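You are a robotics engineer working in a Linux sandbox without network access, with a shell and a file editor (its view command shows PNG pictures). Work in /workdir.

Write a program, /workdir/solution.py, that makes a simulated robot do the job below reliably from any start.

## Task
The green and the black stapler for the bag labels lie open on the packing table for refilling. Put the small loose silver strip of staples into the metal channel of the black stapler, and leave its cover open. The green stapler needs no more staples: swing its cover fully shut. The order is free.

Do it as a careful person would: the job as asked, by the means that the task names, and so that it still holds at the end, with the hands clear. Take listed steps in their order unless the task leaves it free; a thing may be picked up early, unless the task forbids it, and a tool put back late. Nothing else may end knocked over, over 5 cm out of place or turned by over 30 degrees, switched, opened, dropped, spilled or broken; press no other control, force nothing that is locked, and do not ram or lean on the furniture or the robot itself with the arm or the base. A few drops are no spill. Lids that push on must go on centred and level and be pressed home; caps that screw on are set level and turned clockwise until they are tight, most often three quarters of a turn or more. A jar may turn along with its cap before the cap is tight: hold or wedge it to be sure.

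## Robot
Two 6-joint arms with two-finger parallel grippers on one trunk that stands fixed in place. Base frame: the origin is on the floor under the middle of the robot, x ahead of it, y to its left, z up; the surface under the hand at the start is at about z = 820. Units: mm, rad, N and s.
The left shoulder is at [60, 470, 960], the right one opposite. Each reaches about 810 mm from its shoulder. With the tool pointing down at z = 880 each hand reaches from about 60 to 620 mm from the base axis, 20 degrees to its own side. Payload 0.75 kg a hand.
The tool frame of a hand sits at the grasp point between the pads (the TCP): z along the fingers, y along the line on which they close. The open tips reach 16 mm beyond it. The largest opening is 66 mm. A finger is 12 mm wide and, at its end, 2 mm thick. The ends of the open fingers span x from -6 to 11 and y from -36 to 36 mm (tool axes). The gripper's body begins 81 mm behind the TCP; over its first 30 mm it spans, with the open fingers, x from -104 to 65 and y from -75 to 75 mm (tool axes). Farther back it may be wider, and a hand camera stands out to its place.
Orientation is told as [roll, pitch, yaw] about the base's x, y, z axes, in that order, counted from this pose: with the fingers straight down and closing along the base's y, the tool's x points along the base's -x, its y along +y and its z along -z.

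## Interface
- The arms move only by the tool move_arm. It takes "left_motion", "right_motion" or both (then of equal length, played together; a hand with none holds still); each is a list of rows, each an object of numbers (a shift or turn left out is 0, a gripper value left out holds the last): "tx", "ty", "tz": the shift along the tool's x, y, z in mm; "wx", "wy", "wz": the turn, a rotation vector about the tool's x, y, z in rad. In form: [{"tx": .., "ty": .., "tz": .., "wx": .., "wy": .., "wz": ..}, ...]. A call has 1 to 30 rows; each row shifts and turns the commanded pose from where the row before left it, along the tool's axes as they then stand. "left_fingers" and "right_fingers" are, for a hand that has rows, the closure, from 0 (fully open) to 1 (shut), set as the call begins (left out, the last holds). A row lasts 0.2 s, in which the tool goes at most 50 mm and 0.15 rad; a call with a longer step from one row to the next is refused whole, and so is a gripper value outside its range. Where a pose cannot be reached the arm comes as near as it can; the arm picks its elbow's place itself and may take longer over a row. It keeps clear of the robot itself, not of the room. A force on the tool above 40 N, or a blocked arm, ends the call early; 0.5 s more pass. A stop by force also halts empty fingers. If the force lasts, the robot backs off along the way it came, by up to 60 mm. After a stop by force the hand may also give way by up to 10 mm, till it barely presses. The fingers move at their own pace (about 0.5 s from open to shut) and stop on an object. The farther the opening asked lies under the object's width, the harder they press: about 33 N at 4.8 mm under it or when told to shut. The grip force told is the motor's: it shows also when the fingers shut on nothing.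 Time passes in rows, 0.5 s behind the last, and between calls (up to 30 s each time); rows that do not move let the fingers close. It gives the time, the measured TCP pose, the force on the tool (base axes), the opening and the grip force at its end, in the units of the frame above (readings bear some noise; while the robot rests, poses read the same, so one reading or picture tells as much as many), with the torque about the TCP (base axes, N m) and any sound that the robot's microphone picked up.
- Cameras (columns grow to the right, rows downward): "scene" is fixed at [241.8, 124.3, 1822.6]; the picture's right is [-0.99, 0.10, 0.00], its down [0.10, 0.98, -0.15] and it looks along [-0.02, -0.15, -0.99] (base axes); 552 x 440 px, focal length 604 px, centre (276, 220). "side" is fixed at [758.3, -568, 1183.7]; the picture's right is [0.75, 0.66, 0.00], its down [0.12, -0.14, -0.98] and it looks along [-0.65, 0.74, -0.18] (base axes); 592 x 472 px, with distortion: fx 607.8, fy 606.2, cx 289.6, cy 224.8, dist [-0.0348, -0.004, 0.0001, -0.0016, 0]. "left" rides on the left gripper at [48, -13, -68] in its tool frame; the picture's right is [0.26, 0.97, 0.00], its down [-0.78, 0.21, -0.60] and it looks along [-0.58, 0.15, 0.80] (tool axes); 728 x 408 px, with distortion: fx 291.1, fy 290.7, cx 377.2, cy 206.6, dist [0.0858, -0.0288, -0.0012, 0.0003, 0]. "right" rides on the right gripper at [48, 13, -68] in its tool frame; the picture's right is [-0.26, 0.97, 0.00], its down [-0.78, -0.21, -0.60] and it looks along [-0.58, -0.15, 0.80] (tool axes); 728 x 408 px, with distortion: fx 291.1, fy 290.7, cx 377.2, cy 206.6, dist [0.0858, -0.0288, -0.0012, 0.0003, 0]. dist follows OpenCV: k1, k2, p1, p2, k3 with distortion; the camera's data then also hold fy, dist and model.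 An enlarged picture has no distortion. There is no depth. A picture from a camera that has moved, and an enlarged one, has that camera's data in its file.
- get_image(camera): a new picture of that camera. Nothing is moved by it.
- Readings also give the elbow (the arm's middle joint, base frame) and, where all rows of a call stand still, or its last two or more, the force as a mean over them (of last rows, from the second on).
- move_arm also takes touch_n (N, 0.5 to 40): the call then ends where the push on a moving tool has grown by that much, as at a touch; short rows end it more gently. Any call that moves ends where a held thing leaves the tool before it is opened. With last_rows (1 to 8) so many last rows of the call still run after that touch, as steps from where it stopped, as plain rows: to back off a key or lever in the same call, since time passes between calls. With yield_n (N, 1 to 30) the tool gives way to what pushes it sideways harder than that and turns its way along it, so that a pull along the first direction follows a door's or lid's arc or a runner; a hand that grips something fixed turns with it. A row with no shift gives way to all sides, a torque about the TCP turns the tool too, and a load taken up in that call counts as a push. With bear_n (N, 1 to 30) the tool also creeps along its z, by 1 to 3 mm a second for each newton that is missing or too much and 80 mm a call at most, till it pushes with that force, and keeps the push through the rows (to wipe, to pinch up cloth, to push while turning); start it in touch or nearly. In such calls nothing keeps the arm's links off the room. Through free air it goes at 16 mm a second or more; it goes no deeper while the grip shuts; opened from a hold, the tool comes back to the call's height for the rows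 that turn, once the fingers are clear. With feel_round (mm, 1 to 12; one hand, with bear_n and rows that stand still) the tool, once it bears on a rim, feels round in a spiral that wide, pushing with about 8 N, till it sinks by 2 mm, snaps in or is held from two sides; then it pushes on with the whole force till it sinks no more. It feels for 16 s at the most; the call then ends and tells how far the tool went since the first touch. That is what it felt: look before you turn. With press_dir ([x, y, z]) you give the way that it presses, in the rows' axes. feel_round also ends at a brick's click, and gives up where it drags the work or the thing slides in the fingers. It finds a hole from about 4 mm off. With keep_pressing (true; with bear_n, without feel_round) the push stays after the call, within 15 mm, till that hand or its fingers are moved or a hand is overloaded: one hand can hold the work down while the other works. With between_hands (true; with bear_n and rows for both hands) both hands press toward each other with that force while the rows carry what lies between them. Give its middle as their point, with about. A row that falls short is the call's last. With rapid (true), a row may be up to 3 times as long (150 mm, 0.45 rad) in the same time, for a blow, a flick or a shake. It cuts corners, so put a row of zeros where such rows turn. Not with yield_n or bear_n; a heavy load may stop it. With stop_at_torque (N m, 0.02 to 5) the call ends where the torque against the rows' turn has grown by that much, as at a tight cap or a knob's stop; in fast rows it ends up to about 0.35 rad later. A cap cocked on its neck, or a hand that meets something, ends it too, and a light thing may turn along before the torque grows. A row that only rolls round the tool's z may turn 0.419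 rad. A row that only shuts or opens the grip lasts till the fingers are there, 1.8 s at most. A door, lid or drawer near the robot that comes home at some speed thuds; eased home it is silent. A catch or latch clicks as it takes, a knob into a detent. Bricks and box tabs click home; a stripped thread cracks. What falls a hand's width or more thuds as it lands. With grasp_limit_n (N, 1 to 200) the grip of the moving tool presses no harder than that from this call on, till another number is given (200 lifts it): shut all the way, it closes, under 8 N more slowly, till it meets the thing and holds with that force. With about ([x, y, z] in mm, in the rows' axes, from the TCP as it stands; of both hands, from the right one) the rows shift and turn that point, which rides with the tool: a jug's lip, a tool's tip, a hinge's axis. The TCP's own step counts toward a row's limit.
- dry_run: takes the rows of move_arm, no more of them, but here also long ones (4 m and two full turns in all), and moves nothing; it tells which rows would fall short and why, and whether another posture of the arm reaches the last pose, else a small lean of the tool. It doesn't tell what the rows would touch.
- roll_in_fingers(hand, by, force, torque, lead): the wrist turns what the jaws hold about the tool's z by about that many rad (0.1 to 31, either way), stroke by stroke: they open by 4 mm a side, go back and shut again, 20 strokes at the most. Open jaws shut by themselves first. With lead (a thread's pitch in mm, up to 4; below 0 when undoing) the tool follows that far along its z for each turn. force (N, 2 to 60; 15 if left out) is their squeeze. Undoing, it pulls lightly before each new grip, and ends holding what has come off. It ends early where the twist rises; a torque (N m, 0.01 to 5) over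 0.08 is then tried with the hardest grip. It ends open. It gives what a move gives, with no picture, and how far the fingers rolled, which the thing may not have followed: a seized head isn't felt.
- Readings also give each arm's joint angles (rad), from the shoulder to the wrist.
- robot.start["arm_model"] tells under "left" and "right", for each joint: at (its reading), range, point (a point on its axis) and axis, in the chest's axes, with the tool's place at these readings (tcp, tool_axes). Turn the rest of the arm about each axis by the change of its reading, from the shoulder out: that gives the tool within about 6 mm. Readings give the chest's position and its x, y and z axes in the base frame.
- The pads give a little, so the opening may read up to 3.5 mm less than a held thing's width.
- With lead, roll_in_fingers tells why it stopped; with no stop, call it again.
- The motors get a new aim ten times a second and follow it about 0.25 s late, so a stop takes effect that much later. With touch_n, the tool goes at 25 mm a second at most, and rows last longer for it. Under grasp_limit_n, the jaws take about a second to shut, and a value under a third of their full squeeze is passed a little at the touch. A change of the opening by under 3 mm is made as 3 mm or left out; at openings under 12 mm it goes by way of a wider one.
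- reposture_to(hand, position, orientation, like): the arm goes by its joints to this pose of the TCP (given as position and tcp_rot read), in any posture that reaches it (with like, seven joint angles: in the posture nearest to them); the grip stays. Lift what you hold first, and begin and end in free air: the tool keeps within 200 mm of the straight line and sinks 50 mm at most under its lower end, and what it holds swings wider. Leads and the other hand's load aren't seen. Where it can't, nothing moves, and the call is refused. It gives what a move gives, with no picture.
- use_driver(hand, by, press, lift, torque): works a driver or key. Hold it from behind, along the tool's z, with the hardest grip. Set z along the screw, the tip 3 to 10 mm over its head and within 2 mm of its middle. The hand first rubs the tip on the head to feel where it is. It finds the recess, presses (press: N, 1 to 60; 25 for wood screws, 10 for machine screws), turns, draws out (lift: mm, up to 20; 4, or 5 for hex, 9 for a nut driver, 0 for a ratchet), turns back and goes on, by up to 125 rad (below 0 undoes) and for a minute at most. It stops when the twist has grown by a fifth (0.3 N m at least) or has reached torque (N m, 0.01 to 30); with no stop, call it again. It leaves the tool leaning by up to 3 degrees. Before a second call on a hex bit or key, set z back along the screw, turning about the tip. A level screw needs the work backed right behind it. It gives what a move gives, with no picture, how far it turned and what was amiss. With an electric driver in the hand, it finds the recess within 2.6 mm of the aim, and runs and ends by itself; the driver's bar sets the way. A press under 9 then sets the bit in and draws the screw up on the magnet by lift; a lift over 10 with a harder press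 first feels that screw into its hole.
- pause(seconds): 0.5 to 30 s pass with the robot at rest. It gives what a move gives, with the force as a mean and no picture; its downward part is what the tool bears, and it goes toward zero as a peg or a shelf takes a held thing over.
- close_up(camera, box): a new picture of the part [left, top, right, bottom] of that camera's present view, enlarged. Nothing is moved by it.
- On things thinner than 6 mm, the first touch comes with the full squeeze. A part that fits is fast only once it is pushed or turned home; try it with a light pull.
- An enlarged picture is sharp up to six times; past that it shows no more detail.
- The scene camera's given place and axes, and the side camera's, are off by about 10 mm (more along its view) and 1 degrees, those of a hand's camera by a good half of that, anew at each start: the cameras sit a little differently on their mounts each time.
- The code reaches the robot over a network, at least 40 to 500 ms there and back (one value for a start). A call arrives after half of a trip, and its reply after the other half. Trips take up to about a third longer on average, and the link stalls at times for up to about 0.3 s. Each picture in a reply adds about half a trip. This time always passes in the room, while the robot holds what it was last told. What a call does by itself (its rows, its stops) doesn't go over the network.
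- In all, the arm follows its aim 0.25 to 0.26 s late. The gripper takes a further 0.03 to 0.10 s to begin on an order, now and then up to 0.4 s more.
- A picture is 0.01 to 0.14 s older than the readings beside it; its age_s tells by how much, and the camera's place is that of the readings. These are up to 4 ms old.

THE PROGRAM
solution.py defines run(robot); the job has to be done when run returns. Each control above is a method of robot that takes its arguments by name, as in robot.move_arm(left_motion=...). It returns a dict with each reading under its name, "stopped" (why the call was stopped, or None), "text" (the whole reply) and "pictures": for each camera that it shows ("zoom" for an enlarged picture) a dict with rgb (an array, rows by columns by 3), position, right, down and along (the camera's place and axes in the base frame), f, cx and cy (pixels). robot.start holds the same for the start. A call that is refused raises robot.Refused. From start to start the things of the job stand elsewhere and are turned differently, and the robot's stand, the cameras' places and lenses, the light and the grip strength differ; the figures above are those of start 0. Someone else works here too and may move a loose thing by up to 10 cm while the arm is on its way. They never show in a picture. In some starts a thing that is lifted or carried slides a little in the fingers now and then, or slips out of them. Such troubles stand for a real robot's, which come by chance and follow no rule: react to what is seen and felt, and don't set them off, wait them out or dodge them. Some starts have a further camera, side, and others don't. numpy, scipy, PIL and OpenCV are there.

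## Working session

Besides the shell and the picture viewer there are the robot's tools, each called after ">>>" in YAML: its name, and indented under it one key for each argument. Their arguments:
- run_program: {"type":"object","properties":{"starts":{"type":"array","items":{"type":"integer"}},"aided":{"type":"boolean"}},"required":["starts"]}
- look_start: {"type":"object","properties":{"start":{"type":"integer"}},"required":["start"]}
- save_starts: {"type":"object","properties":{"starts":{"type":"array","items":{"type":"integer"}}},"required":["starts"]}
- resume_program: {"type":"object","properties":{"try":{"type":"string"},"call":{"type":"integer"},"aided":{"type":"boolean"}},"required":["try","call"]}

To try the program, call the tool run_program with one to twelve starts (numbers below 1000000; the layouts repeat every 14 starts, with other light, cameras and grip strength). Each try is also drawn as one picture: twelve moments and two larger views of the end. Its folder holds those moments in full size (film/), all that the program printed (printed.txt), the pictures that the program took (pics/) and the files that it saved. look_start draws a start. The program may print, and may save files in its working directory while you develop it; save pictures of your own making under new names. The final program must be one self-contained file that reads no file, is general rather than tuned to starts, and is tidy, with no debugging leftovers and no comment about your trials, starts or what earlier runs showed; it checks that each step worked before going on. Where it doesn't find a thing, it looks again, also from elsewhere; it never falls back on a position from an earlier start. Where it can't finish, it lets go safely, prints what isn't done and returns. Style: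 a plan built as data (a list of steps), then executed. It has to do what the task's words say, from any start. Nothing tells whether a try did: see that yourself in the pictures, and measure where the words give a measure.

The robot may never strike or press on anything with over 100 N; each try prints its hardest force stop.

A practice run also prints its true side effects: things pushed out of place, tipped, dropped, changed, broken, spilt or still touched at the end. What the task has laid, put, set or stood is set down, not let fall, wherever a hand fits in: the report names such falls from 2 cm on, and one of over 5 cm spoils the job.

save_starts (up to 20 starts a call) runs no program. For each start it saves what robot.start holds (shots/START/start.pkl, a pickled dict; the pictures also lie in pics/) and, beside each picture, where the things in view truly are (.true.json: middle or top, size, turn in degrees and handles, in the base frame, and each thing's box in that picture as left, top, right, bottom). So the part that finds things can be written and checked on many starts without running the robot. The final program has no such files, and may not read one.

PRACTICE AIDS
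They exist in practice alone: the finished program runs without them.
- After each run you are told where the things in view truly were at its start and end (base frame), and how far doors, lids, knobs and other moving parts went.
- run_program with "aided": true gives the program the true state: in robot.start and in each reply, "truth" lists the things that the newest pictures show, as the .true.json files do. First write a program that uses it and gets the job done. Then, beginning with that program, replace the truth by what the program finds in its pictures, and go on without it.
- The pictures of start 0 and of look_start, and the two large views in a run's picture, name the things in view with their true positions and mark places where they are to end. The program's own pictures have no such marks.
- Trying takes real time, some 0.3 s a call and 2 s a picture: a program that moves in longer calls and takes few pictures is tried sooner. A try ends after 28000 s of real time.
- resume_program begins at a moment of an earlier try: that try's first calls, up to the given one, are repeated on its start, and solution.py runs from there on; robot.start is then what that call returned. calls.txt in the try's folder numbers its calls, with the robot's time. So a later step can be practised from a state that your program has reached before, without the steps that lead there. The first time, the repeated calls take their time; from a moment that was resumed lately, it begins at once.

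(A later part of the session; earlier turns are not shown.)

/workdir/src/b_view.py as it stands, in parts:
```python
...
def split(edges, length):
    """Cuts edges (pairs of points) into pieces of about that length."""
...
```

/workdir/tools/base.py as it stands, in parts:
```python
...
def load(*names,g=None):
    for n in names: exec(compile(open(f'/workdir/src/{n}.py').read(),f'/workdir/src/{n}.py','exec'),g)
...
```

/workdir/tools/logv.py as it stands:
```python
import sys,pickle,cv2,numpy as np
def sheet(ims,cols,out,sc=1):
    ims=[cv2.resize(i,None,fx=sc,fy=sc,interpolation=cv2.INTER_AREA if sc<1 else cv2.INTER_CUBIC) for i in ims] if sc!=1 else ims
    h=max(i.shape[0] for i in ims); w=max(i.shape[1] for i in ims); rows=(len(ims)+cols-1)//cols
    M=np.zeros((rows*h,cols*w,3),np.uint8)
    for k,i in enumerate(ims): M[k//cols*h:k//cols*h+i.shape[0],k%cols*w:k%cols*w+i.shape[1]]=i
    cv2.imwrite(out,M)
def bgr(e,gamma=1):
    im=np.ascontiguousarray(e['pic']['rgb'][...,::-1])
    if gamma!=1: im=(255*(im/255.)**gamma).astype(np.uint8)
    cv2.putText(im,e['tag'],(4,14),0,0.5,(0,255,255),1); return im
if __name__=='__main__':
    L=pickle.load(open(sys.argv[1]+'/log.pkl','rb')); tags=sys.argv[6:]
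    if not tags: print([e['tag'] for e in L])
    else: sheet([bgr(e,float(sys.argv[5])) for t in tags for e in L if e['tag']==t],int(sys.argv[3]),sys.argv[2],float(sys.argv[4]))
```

>>> run_program:
  starts: [1,3,5,8,9,11]
  aided: true

```text
start 1: the program ran to its end; ended at 73 s after 54 calls; force stops 0; side effects: none; picture: runs/009_start1/film.png
truly, at the start (base frame, mm): staple strip middle [232.0, 210.0, 822.0], turned -56.0 degrees; black stapler staple channel top [382.0, -72.0, 848.0], turned -45.0 degrees; green stapler cover middle [300.0, -220.0, 865.0], turned to 125.0 degrees (shut 4.0, open 125.0); green stapler magazine middle [365.0, -285.0, 843.0], turned to 14.0 degrees (shut 14.0, open 0.0); green stapler middle [362.0, -282.0, 835.0], turned -45.0 degrees; black stapler magazine middle [372.0, -62.0, 845.0], turned to 14.0 degrees (shut 14.0, open 0.0); sweet bun middle [497.0, 619.0, 839.0]; black stapler middle [369.0, -59.0, 835.0], turned -45.0 degrees; sweet bun middle [553.0, 500.0, 839.0]; black stapler cover middle [295.0, 15.0, 872.0], turned to 125.0 degrees (shut 4.0, open 125.0); sweet bun middle [560.0, 442.0, 839.0]; sweet bun middle [496.0, 677.0, 839.0]; sweet bun middle [554.0, 620.0, 839.0]; paper label middle [486.0, 268.0, 820.0], its own corners [[452.0, 265.0, 820.0], [467.0, 240.0, 820.0], [520.0, 271.0, 820.0], [505.0, 296.0, 820.0]], 100% lying open; labelled bun bag middle [588.0, -422.0, 856.0], turned -120.0 degrees; paper label middle [482.0, -52.0, 820.0], its own corners [[470.0, -84.0, 820.0], [500.0, -81.0, 820.0], [494.0, -20.0, 820.0], [464.0, -23.0, 820.0]], 100% lying open
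truly, at the end (base frame, mm): staple strip middle [253.0, 261.0, 822.0], turned -56.0 degrees; black stapler staple channel top [382.0, -72.0, 848.0], turned -45.0 degrees; green stapler cover middle [371.0, -282.0, 863.0], turned to 4.5 degrees (shut 4.0, open 125.0); black stapler cover middle [295.0, 15.0, 872.0], turned to 125.0 degrees (shut 4.0, open 125.0); paper label middle [482.0, 222.0, 820.0], its own corners [[475.0, 256.0, 821.0], [451.0, 237.0, 820.0], [489.0, 188.0, 820.0], [513.0, 207.0, 820.0]], 100% lying open; paper label middle [486.0, 268.0, 820.0], its own corners [[452.0, 265.0, 820.0], [467.0, 240.0, 820.0], [520.0, 271.0, 820.0], [505.0, 296.0, 820.0]], 100% lying open; paper label middle [490.0, 250.0, 820.0], its own corners [[457.0, 242.0, 820.0], [476.0, 219.0, 820.0], [523.0, 258.0, 820.0], [504.0, 281.0, 821.0]], 100% lying open; paper label middle [493.0, 205.0, 821.0], its own corners [[492.0, 239.0, 821.0], [465.0, 225.0, 821.0], [494.0, 171.0, 820.0], [521.0, 185.0, 820.0]], 100% lying open; paper label middle [498.0, 226.0, 821.0], its own corners [[502.0, 192.0, 821.0], [527.0, 208.0, 821.0], [494.0, 260.0, 821.0], [469.0, 244.0, 821.0]], 100% lying open; paper label middle [508.0, 196.0, 821.0], its own corners [[475.0, 185.0, 821.0], [496.0, 164.0, 820.0], [541.0, 207.0, 820.0], [520.0, 228.0, 821.0]], 100% lying open; paper label middle [518.0, 232.0, 820.0], its own corners [[518.0, 198.0, 820.0], [545.0, 211.0, 820.0], [518.0, 266.0, 821.0], [491.0, 253.0, 821.0]], 100% lying open; paper label middle [526.0, 178.0, 821.0], its own corners [[493.0, 170.0, 821.0], [512.0, 147.0, 820.0], [559.0, 186.0, 820.0], [540.0, 209.0, 821.0]], 100% lying open; black stapler middle [369.0, -59.0, 835.0], turned -45.0 degrees; paper label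 middle [532.0, 162.0, 821.0], its own corners [[498.0, 158.0, 821.0], [514.0, 133.0, 820.0], [566.0, 166.0, 820.0], [550.0, 191.0, 821.0]], 100% lying open; sweet bun middle [513.0, 88.0, 838.0]; black stapler magazine middle [372.0, -62.0, 845.0], turned to 14.0 degrees (shut 14.0, open 0.0)
truly, parts that move: green stapler cover turns from 4 (shut) to 125 (open) degrees: 125 at the start, 4.3 to 125 on the way, 4.5 at the end; green stapler magazine turns from 14 (shut) to 0 (open) degrees: 14 at the start, 12.4 to 14 on the way, 14 at the end; black stapler magazine turns from 14 (shut) to 0 (open) degrees: 14 at the start, 14 to 14 on the way, 14 at the end; black stapler cover turns from 4 (shut) to 125 (open) degrees: 125 at the start, 125 to 125 on the way, 125 at the end; label drawer slides from 0 (shut) to 300 (open) mm: 0 at the start, 0 to 0 on the way, 0 at the end; staple drawer slides from 0 (shut) to 300 (open) mm: 0 at the start, 0 to 0 on the way, 0 at the end
False True

start 3: the program ran to its end; ended at 65 s after 52 calls; force stops 0; side effects: none; picture: runs/009_start3/film.png
truly, at the start (base frame, mm): staple strip middle [446.0, 44.0, 822.0], turned 143.0 degrees; black stapler staple channel top [432.0, -22.0, 848.0], turned -45.0 degrees; green stapler cover middle [350.0, -170.0, 865.0], turned to 125.0 degrees (shut 4.0, open 125.0); green stapler magazine middle [415.0, -235.0, 843.0], turned to 14.0 degrees (shut 14.0, open 0.0); green stapler middle [412.0, -232.0, 835.0], turned -45.0 degrees; sweet bun middle [610.0, 492.0, 839.0]; sweet bun middle [603.0, 550.0, 839.0]; paper label middle [536.0, 318.0, 820.0], its own corners [[502.0, 315.0, 820.0], [517.0, 289.0, 820.0], [570.0, 320.0, 820.0],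 [555.0, 346.0, 820.0]], 100% lying open; paper label middle [540.0, 300.0, 820.0], its own corners [[507.0, 291.0, 820.0], [526.0, 268.0, 820.0], [573.0, 308.0, 820.0], [554.0, 331.0, 821.0]], 100% lying open; sweet bun middle [547.0, 669.0, 839.0]; paper label middle [532.0, 272.0, 820.0], its own corners [[525.0, 306.0, 821.0], [501.0, 287.0, 820.0], [539.0, 238.0, 820.0], [563.0, 257.0, 820.0]], 100% lying open; paper label middle [548.0, 276.0, 821.0], its own corners [[552.0, 242.0, 821.0], [577.0, 258.0, 821.0], [544.0, 310.0, 821.0], [519.0, 294.0, 821.0]], 100% lying open; sweet bun middle [666.0, 497.0, 839.0]; open film bag middle [664.0, 527.0, 835.0]; paper label middle [568.0, 282.0, 820.0], its own corners [[568.0, 247.0, 820.0], [595.0, 261.0, 820.0], [568.0, 316.0, 821.0], [541.0, 303.0, 821.0]], 100% lying open; sweet bun middle [659.0, 555.0, 838.0]
truly, at the end (base frame, mm): staple strip middle [446.0, 44.0, 822.0], turned 143.0 degrees; black stapler staple channel top [432.0, -22.0, 848.0], turned -45.0 degrees; green stapler cover middle [423.0, -241.0, 863.0], turned to 4.5 degrees (shut 4.0, open 125.0); black stapler magazine middle [422.0, -12.0, 845.0], turned to 14.0 degrees (shut 14.0, open 0.0); black stapler middle [419.0, -9.0, 835.0], turned -45.0 degrees; black stapler cover middle [345.0, 65.0, 872.0], turned to 125.0 degrees (shut 4.0, open 125.0); paper label middle [532.0, -2.0, 820.0], its own corners [[520.0, -35.0, 820.0], [550.0, -31.0, 820.0], [544.0, 30.0, 820.0], [514.0, 27.0, 820.0]], 100% lying open; sweet bun middle [564.0, 81.0, 839.0]; sweet bun middle [563.0, 138.0, 838.0]; staple drawer middle [462.0, 30.0, 725.0], slid to 0.0 (shut 0.0, open 300.0); sweet bun middle [621.0, 79.0, 839.0]; open film bag middle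 [621.0, 107.0, 835.0]; sweet bun middle [621.0, 137.0, 839.0]; paper label middle [582.0, 212.0, 821.0], its own corners [[548.0, 208.0, 821.0], [564.0, 183.0, 820.0], [616.0, 216.0, 820.0], [600.0, 241.0, 821.0]], 100% lying open; paper label middle [576.0, 228.0, 821.0], its own corners [[543.0, 219.0, 821.0], [562.0, 196.0, 820.0], [609.0, 236.0, 820.0], [590.0, 259.0, 821.0]], 100% lying open; paper label middle [558.0, 246.0, 821.0], its own corners [[525.0, 235.0, 821.0], [546.0, 214.0, 820.0], [591.0, 257.0, 820.0], [570.0, 278.0, 821.0]], 100% lying open
truly, parts that move: green stapler cover turns from 4 (shut) to 125 (open) degrees: 125 at the start, 4.5 to 125 on the way, 4.5 at the end; green stapler magazine turns from 14 (shut) to 0 (open) degrees: 14 at the start, 14 to 14 on the way, 14 at the end; black stapler magazine turns from 14 (shut) to 0 (open) degrees: 14 at the start, 14 to 14 on the way, 14 at the end; label drawer slides from 0 (shut) to 300 (open) mm: 0 at the start, 0 to 0 on the way, 0 at the end; black stapler cover turns from 4 (shut) to 125 (open) degrees: 125 at the start, 125 to 125 on the way, 125 at the end; staple drawer slides from 0 (shut) to 300 (open) mm: 0 at the start, 0 to 0 on the way, 0 at the end; orange stapler cover turns from 4 (shut) to 125 (open) degrees: 4.5 at the start, 4.5 to 4.5 on the way, 4.5 at the end
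False True

start 5: the program ran to its end; ended at 71 s after 52 calls; force stops 0; side effects: none; picture: runs/009_start5/film.png
truly, at the start (base frame, mm): staple strip middle [366.0, 218.0, 822.0], turned -89.0 degrees; black stapler staple channel top [382.0, 28.0, 848.0], turned -45.0 degrees; green stapler cover middle [300.0, -120.0, 865.0], turned to 125.0 degrees (shut 4.0, open 125.0); black stapler cover middle [295.0, 115.0, 872.0], turned to 125.0 degrees (shut 4.0, open 125.0); black stapler magazine middle [372.0, 38.0, 845.0], turned to 14.0 degrees (shut 14.0, open 0.0); green stapler magazine middle [365.0, -185.0, 843.0], turned to 14.0 degrees (shut 14.0, open 0.0); black stapler middle [369.0, 41.0, 835.0], turned -45.0 degrees; green stapler middle [362.0, -182.0, 835.0], turned -45.0 degrees; paper label middle [482.0, 48.0, 820.0], its own corners [[470.0, 16.0, 820.0], [500.0, 19.0, 820.0], [494.0, 80.0, 820.0], [464.0, 77.0, 820.0]], 100% lying open; sweet bun middle [514.0, 131.0, 839.0]; sweet bun middle [513.0, 188.0, 838.0]; sweet bun middle [571.0, 129.0, 839.0]; open film bag middle [571.0, 157.0, 835.0]; sweet bun middle [571.0, 187.0, 839.0]; paper label middle [532.0, 262.0, 821.0], its own corners [[498.0, 258.0, 821.0], [514.0, 233.0, 820.0], [566.0, 266.0, 820.0], [550.0, 291.0, 821.0]], 100% lying open; paper label middle [493.0, 305.0, 821.0], its own corners [[492.0, 339.0, 821.0], [465.0, 325.0, 821.0], [494.0, 270.0, 820.0], [521.0, 285.0, 820.0]], 100% lying open
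truly, at the end (base frame, mm): staple strip middle [366.0, 218.0, 822.0], turned -89.0 degrees; black stapler staple channel top [382.0, 28.0, 848.0], turned -45.0 degrees; green stapler cover middle [359.0, -185.0, 863.0], turned to 4.5 degrees (shut 4.0, open 125.0); black stapler cover middle [295.0, 115.0, 872.0], turned to 125.0 degrees (shut 4.0, open 125.0); sweet bun middle [513.0, 188.0, 838.0]; paper label middle [493.0, 305.0, 821.0], its own corners [[492.0, 339.0, 821.0], [465.0, 325.0, 821.0], [494.0, 270.0, 820.0], [521.0, 285.0, 820.0]], 100% lying open; paper label middle [482.0, 322.0, 820.0], its own corners [[475.0, 356.0, 821.0], [451.0, 337.0, 820.0], [489.0, 288.0, 820.0], [513.0, 307.0, 820.0]], 100% lying open; paper label middle [508.0, 296.0, 821.0], its own corners [[475.0, 285.0, 821.0], [496.0, 264.0, 820.0], [541.0, 307.0, 820.0], [520.0, 328.0, 821.0]], 100% lying open; sweet bun middle [514.0, 131.0, 839.0]; paper label middle [498.0, 326.0, 821.0], its own corners [[502.0, 292.0, 821.0], [527.0, 308.0, 821.0], [494.0, 360.0, 821.0], [469.0, 344.0, 821.0]], 100% lying open; paper label middle [526.0, 278.0, 821.0], its own corners [[493.0, 269.0, 821.0], [512.0, 246.0, 820.0], [559.0, 286.0, 820.0], [540.0, 309.0, 821.0]], 100% lying open; paper label middle [532.0, 262.0, 821.0], its own corners [[498.0, 258.0, 821.0], [514.0, 233.0, 820.0], [566.0, 266.0, 820.0], [550.0, 291.0, 821.0]], 100% lying open; black stapler middle [369.0, 41.0, 835.0], turned -45.0 degrees; black stapler magazine middle [372.0, 38.0, 845.0], turned to 14.0 degrees (shut 14.0, open 0.0); paper label middle [490.0, 350.0, 820.0], its own corners [[457.0, 341.0, 820.0], [476.0, 318.0, 820.0], [523.0, 358.0, 820.0], [504.0, 381.0, 821.0]], 100% lying open; paper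 label middle [518.0, 332.0, 820.0], its own corners [[518.0, 297.0, 820.0], [545.0, 311.0, 820.0], [518.0, 366.0, 821.0], [491.0, 353.0, 821.0]], 100% lying open
truly, parts that move: green stapler cover turns from 4 (shut) to 125 (open) degrees: 125 at the start, 4.5 to 125 on the way, 4.5 at the end; black stapler cover turns from 4 (shut) to 125 (open) degrees: 125 at the start, 125 to 125 on the way, 125 at the end; black stapler magazine turns from 14 (shut) to 0 (open) degrees: 14 at the start, 14 to 14 on the way, 14 at the end; green stapler magazine turns from 14 (shut) to 0 (open) degrees: 14 at the start, 14 to 14 on the way, 14 at the end
False True

start 8: the program ran to its end; ended at 81 s after 54 calls; force stops 0; side effects: none; picture: runs/009_start8/film.png
truly, at the start (base frame, mm): staple strip middle [314.0, 198.0, 822.0], turned 78.0 degrees; black stapler staple channel top [432.0, -72.0, 848.0], turned -45.0 degrees; green stapler cover middle [350.0, -220.0, 865.0], turned to 125.0 degrees (shut 4.0, open 125.0); green stapler magazine middle [415.0, -285.0, 843.0], turned to 14.0 degrees (shut 14.0, open 0.0); green stapler middle [412.0, -282.0, 835.0], turned -45.0 degrees; sweet bun middle [603.0, 500.0, 839.0]; sweet bun middle [547.0, 619.0, 839.0]; sweet bun middle [610.0, 442.0, 839.0]; black stapler magazine middle [422.0, -62.0, 845.0], turned to 14.0 degrees (shut 14.0, open 0.0); sweet bun middle [546.0, 677.0, 839.0]; sweet bun middle [604.0, 620.0, 839.0]; sweet bun middle [659.0, 505.0, 838.0]; paper label middle [536.0, 268.0, 820.0], its own corners [[502.0, 265.0, 820.0], [517.0, 240.0, 820.0], [570.0, 271.0, 820.0], [555.0, 296.0, 820.0]], 100% lying open; open film bag middle [664.0, 477.0, 835.0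]; black stapler cover middle [345.0, 15.0, 872.0], turned to 125.0 degrees (shut 4.0, open 125.0); sweet bun middle [666.0, 447.0, 839.0]
truly, at the end (base frame, mm): staple strip middle [314.0, 198.0, 822.0], turned 78.0 degrees; black stapler staple channel top [432.0, -72.0, 848.0], turned -45.0 degrees; green stapler cover middle [439.0, -281.0, 863.0], turned to 4.5 degrees (shut 4.0, open 125.0); black stapler cover middle [345.0, 15.0, 872.0], turned to 125.0 degrees (shut 4.0, open 125.0); paper label middle [532.0, 222.0, 820.0], its own corners [[525.0, 256.0, 821.0], [501.0, 237.0, 820.0], [539.0, 188.0, 820.0], [563.0, 207.0, 820.0]], 100% lying open; paper label middle [543.0, 205.0, 821.0], its own corners [[542.0, 239.0, 821.0], [515.0, 225.0, 821.0], [544.0, 171.0, 820.0], [571.0, 185.0, 820.0]], 100% lying open; paper label middle [540.0, 250.0, 820.0], its own corners [[507.0, 242.0, 820.0], [526.0, 219.0, 820.0], [573.0, 258.0, 820.0], [554.0, 281.0, 821.0]], 100% lying open; paper label middle [536.0, 268.0, 820.0], its own corners [[502.0, 265.0, 820.0], [517.0, 240.0, 820.0], [570.0, 271.0, 820.0], [555.0, 296.0, 820.0]], 100% lying open; paper label middle [548.0, 226.0, 821.0], its own corners [[552.0, 192.0, 821.0], [577.0, 208.0, 821.0], [544.0, 260.0, 821.0], [519.0, 244.0, 821.0]], 100% lying open; paper label middle [558.0, 196.0, 821.0], its own corners [[525.0, 185.0, 821.0], [546.0, 164.0, 820.0], [591.0, 207.0, 820.0], [570.0, 228.0, 821.0]], 100% lying open; paper label middle [568.0, 232.0, 820.0], its own corners [[568.0, 198.0, 820.0], [595.0, 211.0, 820.0], [568.0, 266.0, 821.0], [541.0, 253.0, 821.0]], 100% lying open; paper label middle [576.0, 178.0, 821.0], its own corners [[543.0, 170.0, 821.0], [562.0, 147.0, 820.0], [609.0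, 186.0, 820.0], [590.0, 209.0, 821.0]], 100% lying open; black stapler middle [419.0, -59.0, 835.0], turned -45.0 degrees; sweet bun middle [563.0, 88.0, 838.0]; paper label middle [582.0, 162.0, 821.0], its own corners [[548.0, 158.0, 821.0], [564.0, 133.0, 820.0], [616.0, 166.0, 820.0], [600.0, 191.0, 821.0]], 100% lying open; black stapler magazine middle [422.0, -62.0, 845.0], turned to 14.0 degrees (shut 14.0, open 0.0)
truly, parts that move: green stapler cover turns from 4 (shut) to 125 (open) degrees: 125 at the start, 4.3 to 125 on the way, 4.5 at the end; green stapler magazine turns from 14 (shut) to 0 (open) degrees: 14 at the start, 11.3 to 14 on the way, 14 at the end; black stapler magazine turns from 14 (shut) to 0 (open) degrees: 14 at the start, 14 to 14 on the way, 14 at the end; black stapler cover turns from 4 (shut) to 125 (open) degrees: 125 at the start, 125 to 125 on the way, 125 at the end; label drawer slides from 0 (shut) to 300 (open) mm: 0 at the start, 0 to 0 on the way, 0 at the end; staple drawer slides from 0 (shut) to 300 (open) mm: 0 at the start, 0 to 0 on the way, 0 at the end
False True

start 9: the program ran to its end; ended at 84 s after 54 calls; force stops 0; side effects: none; picture: runs/009_start9/film.png
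truly, at the start (base frame, mm): staple strip middle [262.0, 242.0, 822.0], turned 146.0 degrees; black stapler staple channel top [382.0, -22.0, 848.0], turned -45.0 degrees; green stapler cover middle [300.0, -170.0, 865.0], turned to 125.0 degrees (shut 4.0, open 125.0); black stapler cover middle [295.0, 65.0, 872.0], turned to 125.0 degrees (shut 4.0, open 125.0); black stapler magazine middle [372.0, -12.0, 845.0], turned to 14.0 degrees (shut 14.0, open 0.0); green stapler magazine middle [365.0, -235.0, 843.0], turned to 14.0 degrees (shut 14.0, open 0.0); black stapler middle [369.0, -9.0, 835.0], turned -45.0 degrees; green stapler middle [362.0, -232.0, 835.0], turned -45.0 degrees; sweet bun middle [514.0, 81.0, 839.0]; paper label middle [482.0, -2.0, 820.0], its own corners [[470.0, -34.0, 820.0], [500.0, -31.0, 820.0], [494.0, 30.0, 820.0], [464.0, 27.0, 820.0]], 100% lying open; sweet bun middle [513.0, 138.0, 838.0]; sweet bun middle [571.0, 79.0, 839.0]; open film bag middle [571.0, 107.0, 835.0]; sweet bun middle [571.0, 137.0, 839.0]; paper label middle [493.0, 255.0, 821.0], its own corners [[492.0, 289.0, 821.0], [465.0, 275.0, 821.0], [494.0, 220.0, 820.0], [521.0, 235.0, 820.0]], 100% lying open; labelled bun bag middle [588.0, -372.0, 856.0], turned -120.0 degrees
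truly, at the end (base frame, mm): staple strip middle [234.0, 188.0, 822.0], turned 149.0 degrees; black stapler staple channel top [382.0, -22.0, 848.0], turned -45.0 degrees; green stapler cover middle [373.0, -236.0, 863.0], turned to 4.5 degrees (shut 4.0, open 125.0); black stapler cover middle [295.0, 65.0, 872.0], turned to 125.0 degrees (shut 4.0, open 125.0); paper label middle [482.0, 272.0, 820.0], its own corners [[475.0, 306.0, 821.0], [451.0, 287.0, 820.0], [489.0, 238.0, 820.0], [513.0, 257.0, 820.0]], 100% lying open; paper label middle [493.0, 255.0, 821.0], its own corners [[492.0, 289.0, 821.0], [465.0, 275.0, 821.0], [494.0, 220.0, 820.0], [521.0, 235.0, 820.0]], 100% lying open; paper label middle [490.0, 300.0, 820.0], its own corners [[457.0, 291.0, 820.0], [476.0, 268.0, 820.0], [523.0, 308.0, 820.0], [504.0, 331.0, 821.0]], 100% lying open; paper label middle [486.0, 318.0, 820.0], its own corners [[452.0, 315.0, 820.0], [467.0, 289.0, 820.0], [520.0, 320.0, 820.0], [505.0, 346.0, 820.0]], 100% lying open; paper label middle [498.0, 276.0, 821.0], its own corners [[502.0, 242.0, 821.0], [527.0, 258.0, 821.0], [494.0, 310.0, 821.0], [469.0, 294.0, 821.0]], 100% lying open; paper label middle [508.0, 246.0, 821.0], its own corners [[475.0, 235.0, 821.0], [496.0, 214.0, 820.0], [541.0, 257.0, 820.0], [520.0, 278.0, 821.0]], 100% lying open; paper label middle [518.0, 282.0, 820.0], its own corners [[518.0, 247.0, 820.0], [545.0, 261.0, 820.0], [518.0, 316.0, 821.0], [491.0, 303.0, 821.0]], 100% lying open; black stapler middle [369.0, -9.0, 835.0], turned -45.0 degrees; paper label middle [526.0, 228.0, 821.0], its own corners [[493.0, 219.0, 821.0], [512.0, 196.0, 820.0], [559.0, 236.0, 820.0], [540.0, 259.0, 821.0]], 100% lying open; sweet bun middle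 [513.0, 138.0, 838.0]; paper label middle [532.0, 212.0, 821.0], its own corners [[498.0, 208.0, 821.0], [514.0, 183.0, 820.0], [566.0, 216.0, 820.0], [550.0, 241.0, 821.0]], 100% lying open; black stapler magazine middle [372.0, -12.0, 845.0], turned to 14.0 degrees (shut 14.0, open 0.0)
truly, parts that move: green stapler cover turns from 4 (shut) to 125 (open) degrees: 125 at the start, 4.5 to 125 on the way, 4.5 at the end; black stapler cover turns from 4 (shut) to 125 (open) degrees: 125 at the start, 125 to 125 on the way, 125 at the end; black stapler magazine turns from 14 (shut) to 0 (open) degrees: 14 at the start, 14 to 14 on the way, 14 at the end; green stapler magazine turns from 14 (shut) to 0 (open) degrees: 14 at the start, 14 to 14 on the way, 14 at the end; staple drawer slides from 0 (shut) to 300 (open) mm: 0 at the start, 0 to 0 on the way, 0 at the end
False True

start 11: the program ran to its end; ended at 71 s after 54 calls; force stops 0; side effects: none; picture: runs/009_start11/film.png
truly, at the start (base frame, mm): staple strip middle [294.0, 229.0, 822.0], turned -141.0 degrees; black stapler staple channel top [432.0, -22.0, 848.0], turned -45.0 degrees; green stapler cover middle [350.0, -170.0, 865.0], turned to 125.0 degrees (shut 4.0, open 125.0); black stapler cover middle [345.0, 65.0, 872.0], turned to 125.0 degrees (shut 4.0, open 125.0); green stapler magazine middle [415.0, -235.0, 843.0], turned to 14.0 degrees (shut 14.0, open 0.0); black stapler magazine middle [422.0, -12.0, 845.0], turned to 14.0 degrees (shut 14.0, open 0.0); green stapler middle [412.0, -232.0, 835.0], turned -45.0 degrees; black stapler middle [419.0, -9.0, 835.0], turned -45.0 degrees; sweet bun middle [564.0, 81.0, 839.0]; paper label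 middle [532.0, -2.0, 820.0], its own corners [[520.0, -34.0, 820.0], [550.0, -31.0, 820.0], [544.0, 30.0, 820.0], [514.0, 27.0, 820.0]], 100% lying open; sweet bun middle [563.0, 138.0, 838.0]; paper label middle [543.0, 255.0, 821.0], its own corners [[542.0, 289.0, 821.0], [515.0, 275.0, 821.0], [544.0, 221.0, 820.0], [571.0, 235.0, 820.0]], 100% lying open; paper label middle [532.0, 272.0, 820.0], its own corners [[525.0, 306.0, 821.0], [501.0, 287.0, 820.0], [539.0, 238.0, 820.0], [563.0, 257.0, 820.0]], 100% lying open; staple drawer middle [462.0, 30.0, 725.0], slid to 0.0 (shut 0.0, open 300.0); paper label middle [558.0, 246.0, 821.0], its own corners [[525.0, 235.0, 821.0], [546.0, 214.0, 820.0], [591.0, 257.0, 820.0], [570.0, 278.0, 821.0]], 100% lying open; sweet bun middle [621.0, 79.0, 839.0]
truly, at the end (base frame, mm): staple strip middle [306.0, 179.0, 822.0], turned -143.0 degrees; black stapler staple channel top [432.0, -22.0, 848.0], turned -45.0 degrees; green stapler cover middle [428.0, -237.0, 863.0], turned to 4.5 degrees (shut 4.0, open 125.0); black stapler cover middle [345.0, 65.0, 872.0], turned to 125.0 degrees (shut 4.0, open 125.0); paper label middle [532.0, 272.0, 820.0], its own corners [[525.0, 306.0, 821.0], [501.0, 287.0, 820.0], [539.0, 238.0, 820.0], [563.0, 257.0, 820.0]], 100% lying open; paper label middle [543.0, 255.0, 821.0], its own corners [[542.0, 289.0, 821.0], [515.0, 275.0, 821.0], [544.0, 221.0, 820.0], [571.0, 235.0, 820.0]], 100% lying open; paper label middle [540.0, 300.0, 820.0], its own corners [[507.0, 292.0, 820.0], [526.0, 269.0, 820.0], [573.0, 308.0, 820.0], [554.0, 331.0, 821.0]], 100% lying open; paper label middle [536.0, 318.0, 820.0], its own corners [[502.0, 315.0, 820.0], [517.0, 290.0, 820.0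], [570.0, 321.0, 820.0], [555.0, 346.0, 820.0]], 100% lying open; paper label middle [548.0, 276.0, 821.0], its own corners [[552.0, 242.0, 821.0], [577.0, 258.0, 821.0], [544.0, 310.0, 821.0], [519.0, 294.0, 821.0]], 100% lying open; paper label middle [558.0, 246.0, 821.0], its own corners [[525.0, 235.0, 821.0], [546.0, 214.0, 820.0], [591.0, 257.0, 820.0], [570.0, 278.0, 821.0]], 100% lying open; black stapler middle [419.0, -9.0, 835.0], turned -45.0 degrees; black stapler magazine middle [422.0, -12.0, 845.0], turned to 14.0 degrees (shut 14.0, open 0.0); paper label middle [568.0, 282.0, 820.0], its own corners [[568.0, 248.0, 820.0], [595.0, 261.0, 820.0], [568.0, 316.0, 821.0], [541.0, 303.0, 821.0]], 100% lying open; paper label middle [576.0, 228.0, 821.0], its own corners [[543.0, 220.0, 821.0], [562.0, 197.0, 820.0], [609.0, 236.0, 820.0], [590.0, 259.0, 821.0]], 100% lying open; sweet bun middle [563.0, 138.0, 838.0]; paper label middle [582.0, 212.0, 821.0], its own corners [[548.0, 208.0, 821.0], [564.0, 183.0, 820.0], [616.0, 216.0, 820.0], [600.0, 241.0, 821.0]], 100% lying open
truly, parts that move: green stapler cover turns from 4 (shut) to 125 (open) degrees: 125 at the start, 4.3 to 125 on the way, 4.5 at the end; black stapler cover turns from 4 (shut) to 125 (open) degrees: 125 at the start, 125 to 125 on the way, 125 at the end; green stapler magazine turns from 14 (shut) to 0 (open) degrees: 14 at the start, 12.5 to 14 on the way, 14 at the end; black stapler magazine turns from 14 (shut) to 0 (open) degrees: 14 at the start, 14 to 14 on the way, 14 at the end; staple drawer slides from 0 (shut) to 300 (open) mm: 0 at the start, 0 to 0 on the way, 0 at the end; label drawer slides from 0 (shut) to 300 (open) mm: 0 at the start, 0 to 0 on the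 way, 0 at the end
False True
```

```bash
cd /workdir
cat > tools/cross.py <<'E'
# cross.py out cols scale gamma runglob tags...  : same tags across runs
import sys,glob,pickle
from logv import *
ims=[]
for r in sorted(glob.glob('/workdir/runs/'+sys.argv[5])):
    L=pickle.load(open(r+'/log.pkl','rb'))
    for t in sys.argv[6:]:
        for e in L:
            if e['tag']==t: e['tag']=r.split('start')[1]+' '+t; ims.append(bgr(e,float(sys.argv[4])))
sheet(ims,int(sys.argv[2]),sys.argv[1],float(sys.argv[3]))
E
python3 tools/cross.py view/m.png 3 0.9 0.8 '009*' scene;  python3 tools/cross.py view/m2.png 3 0.72 0.7 '009*' b2 s1
```

```text
(no output)
```

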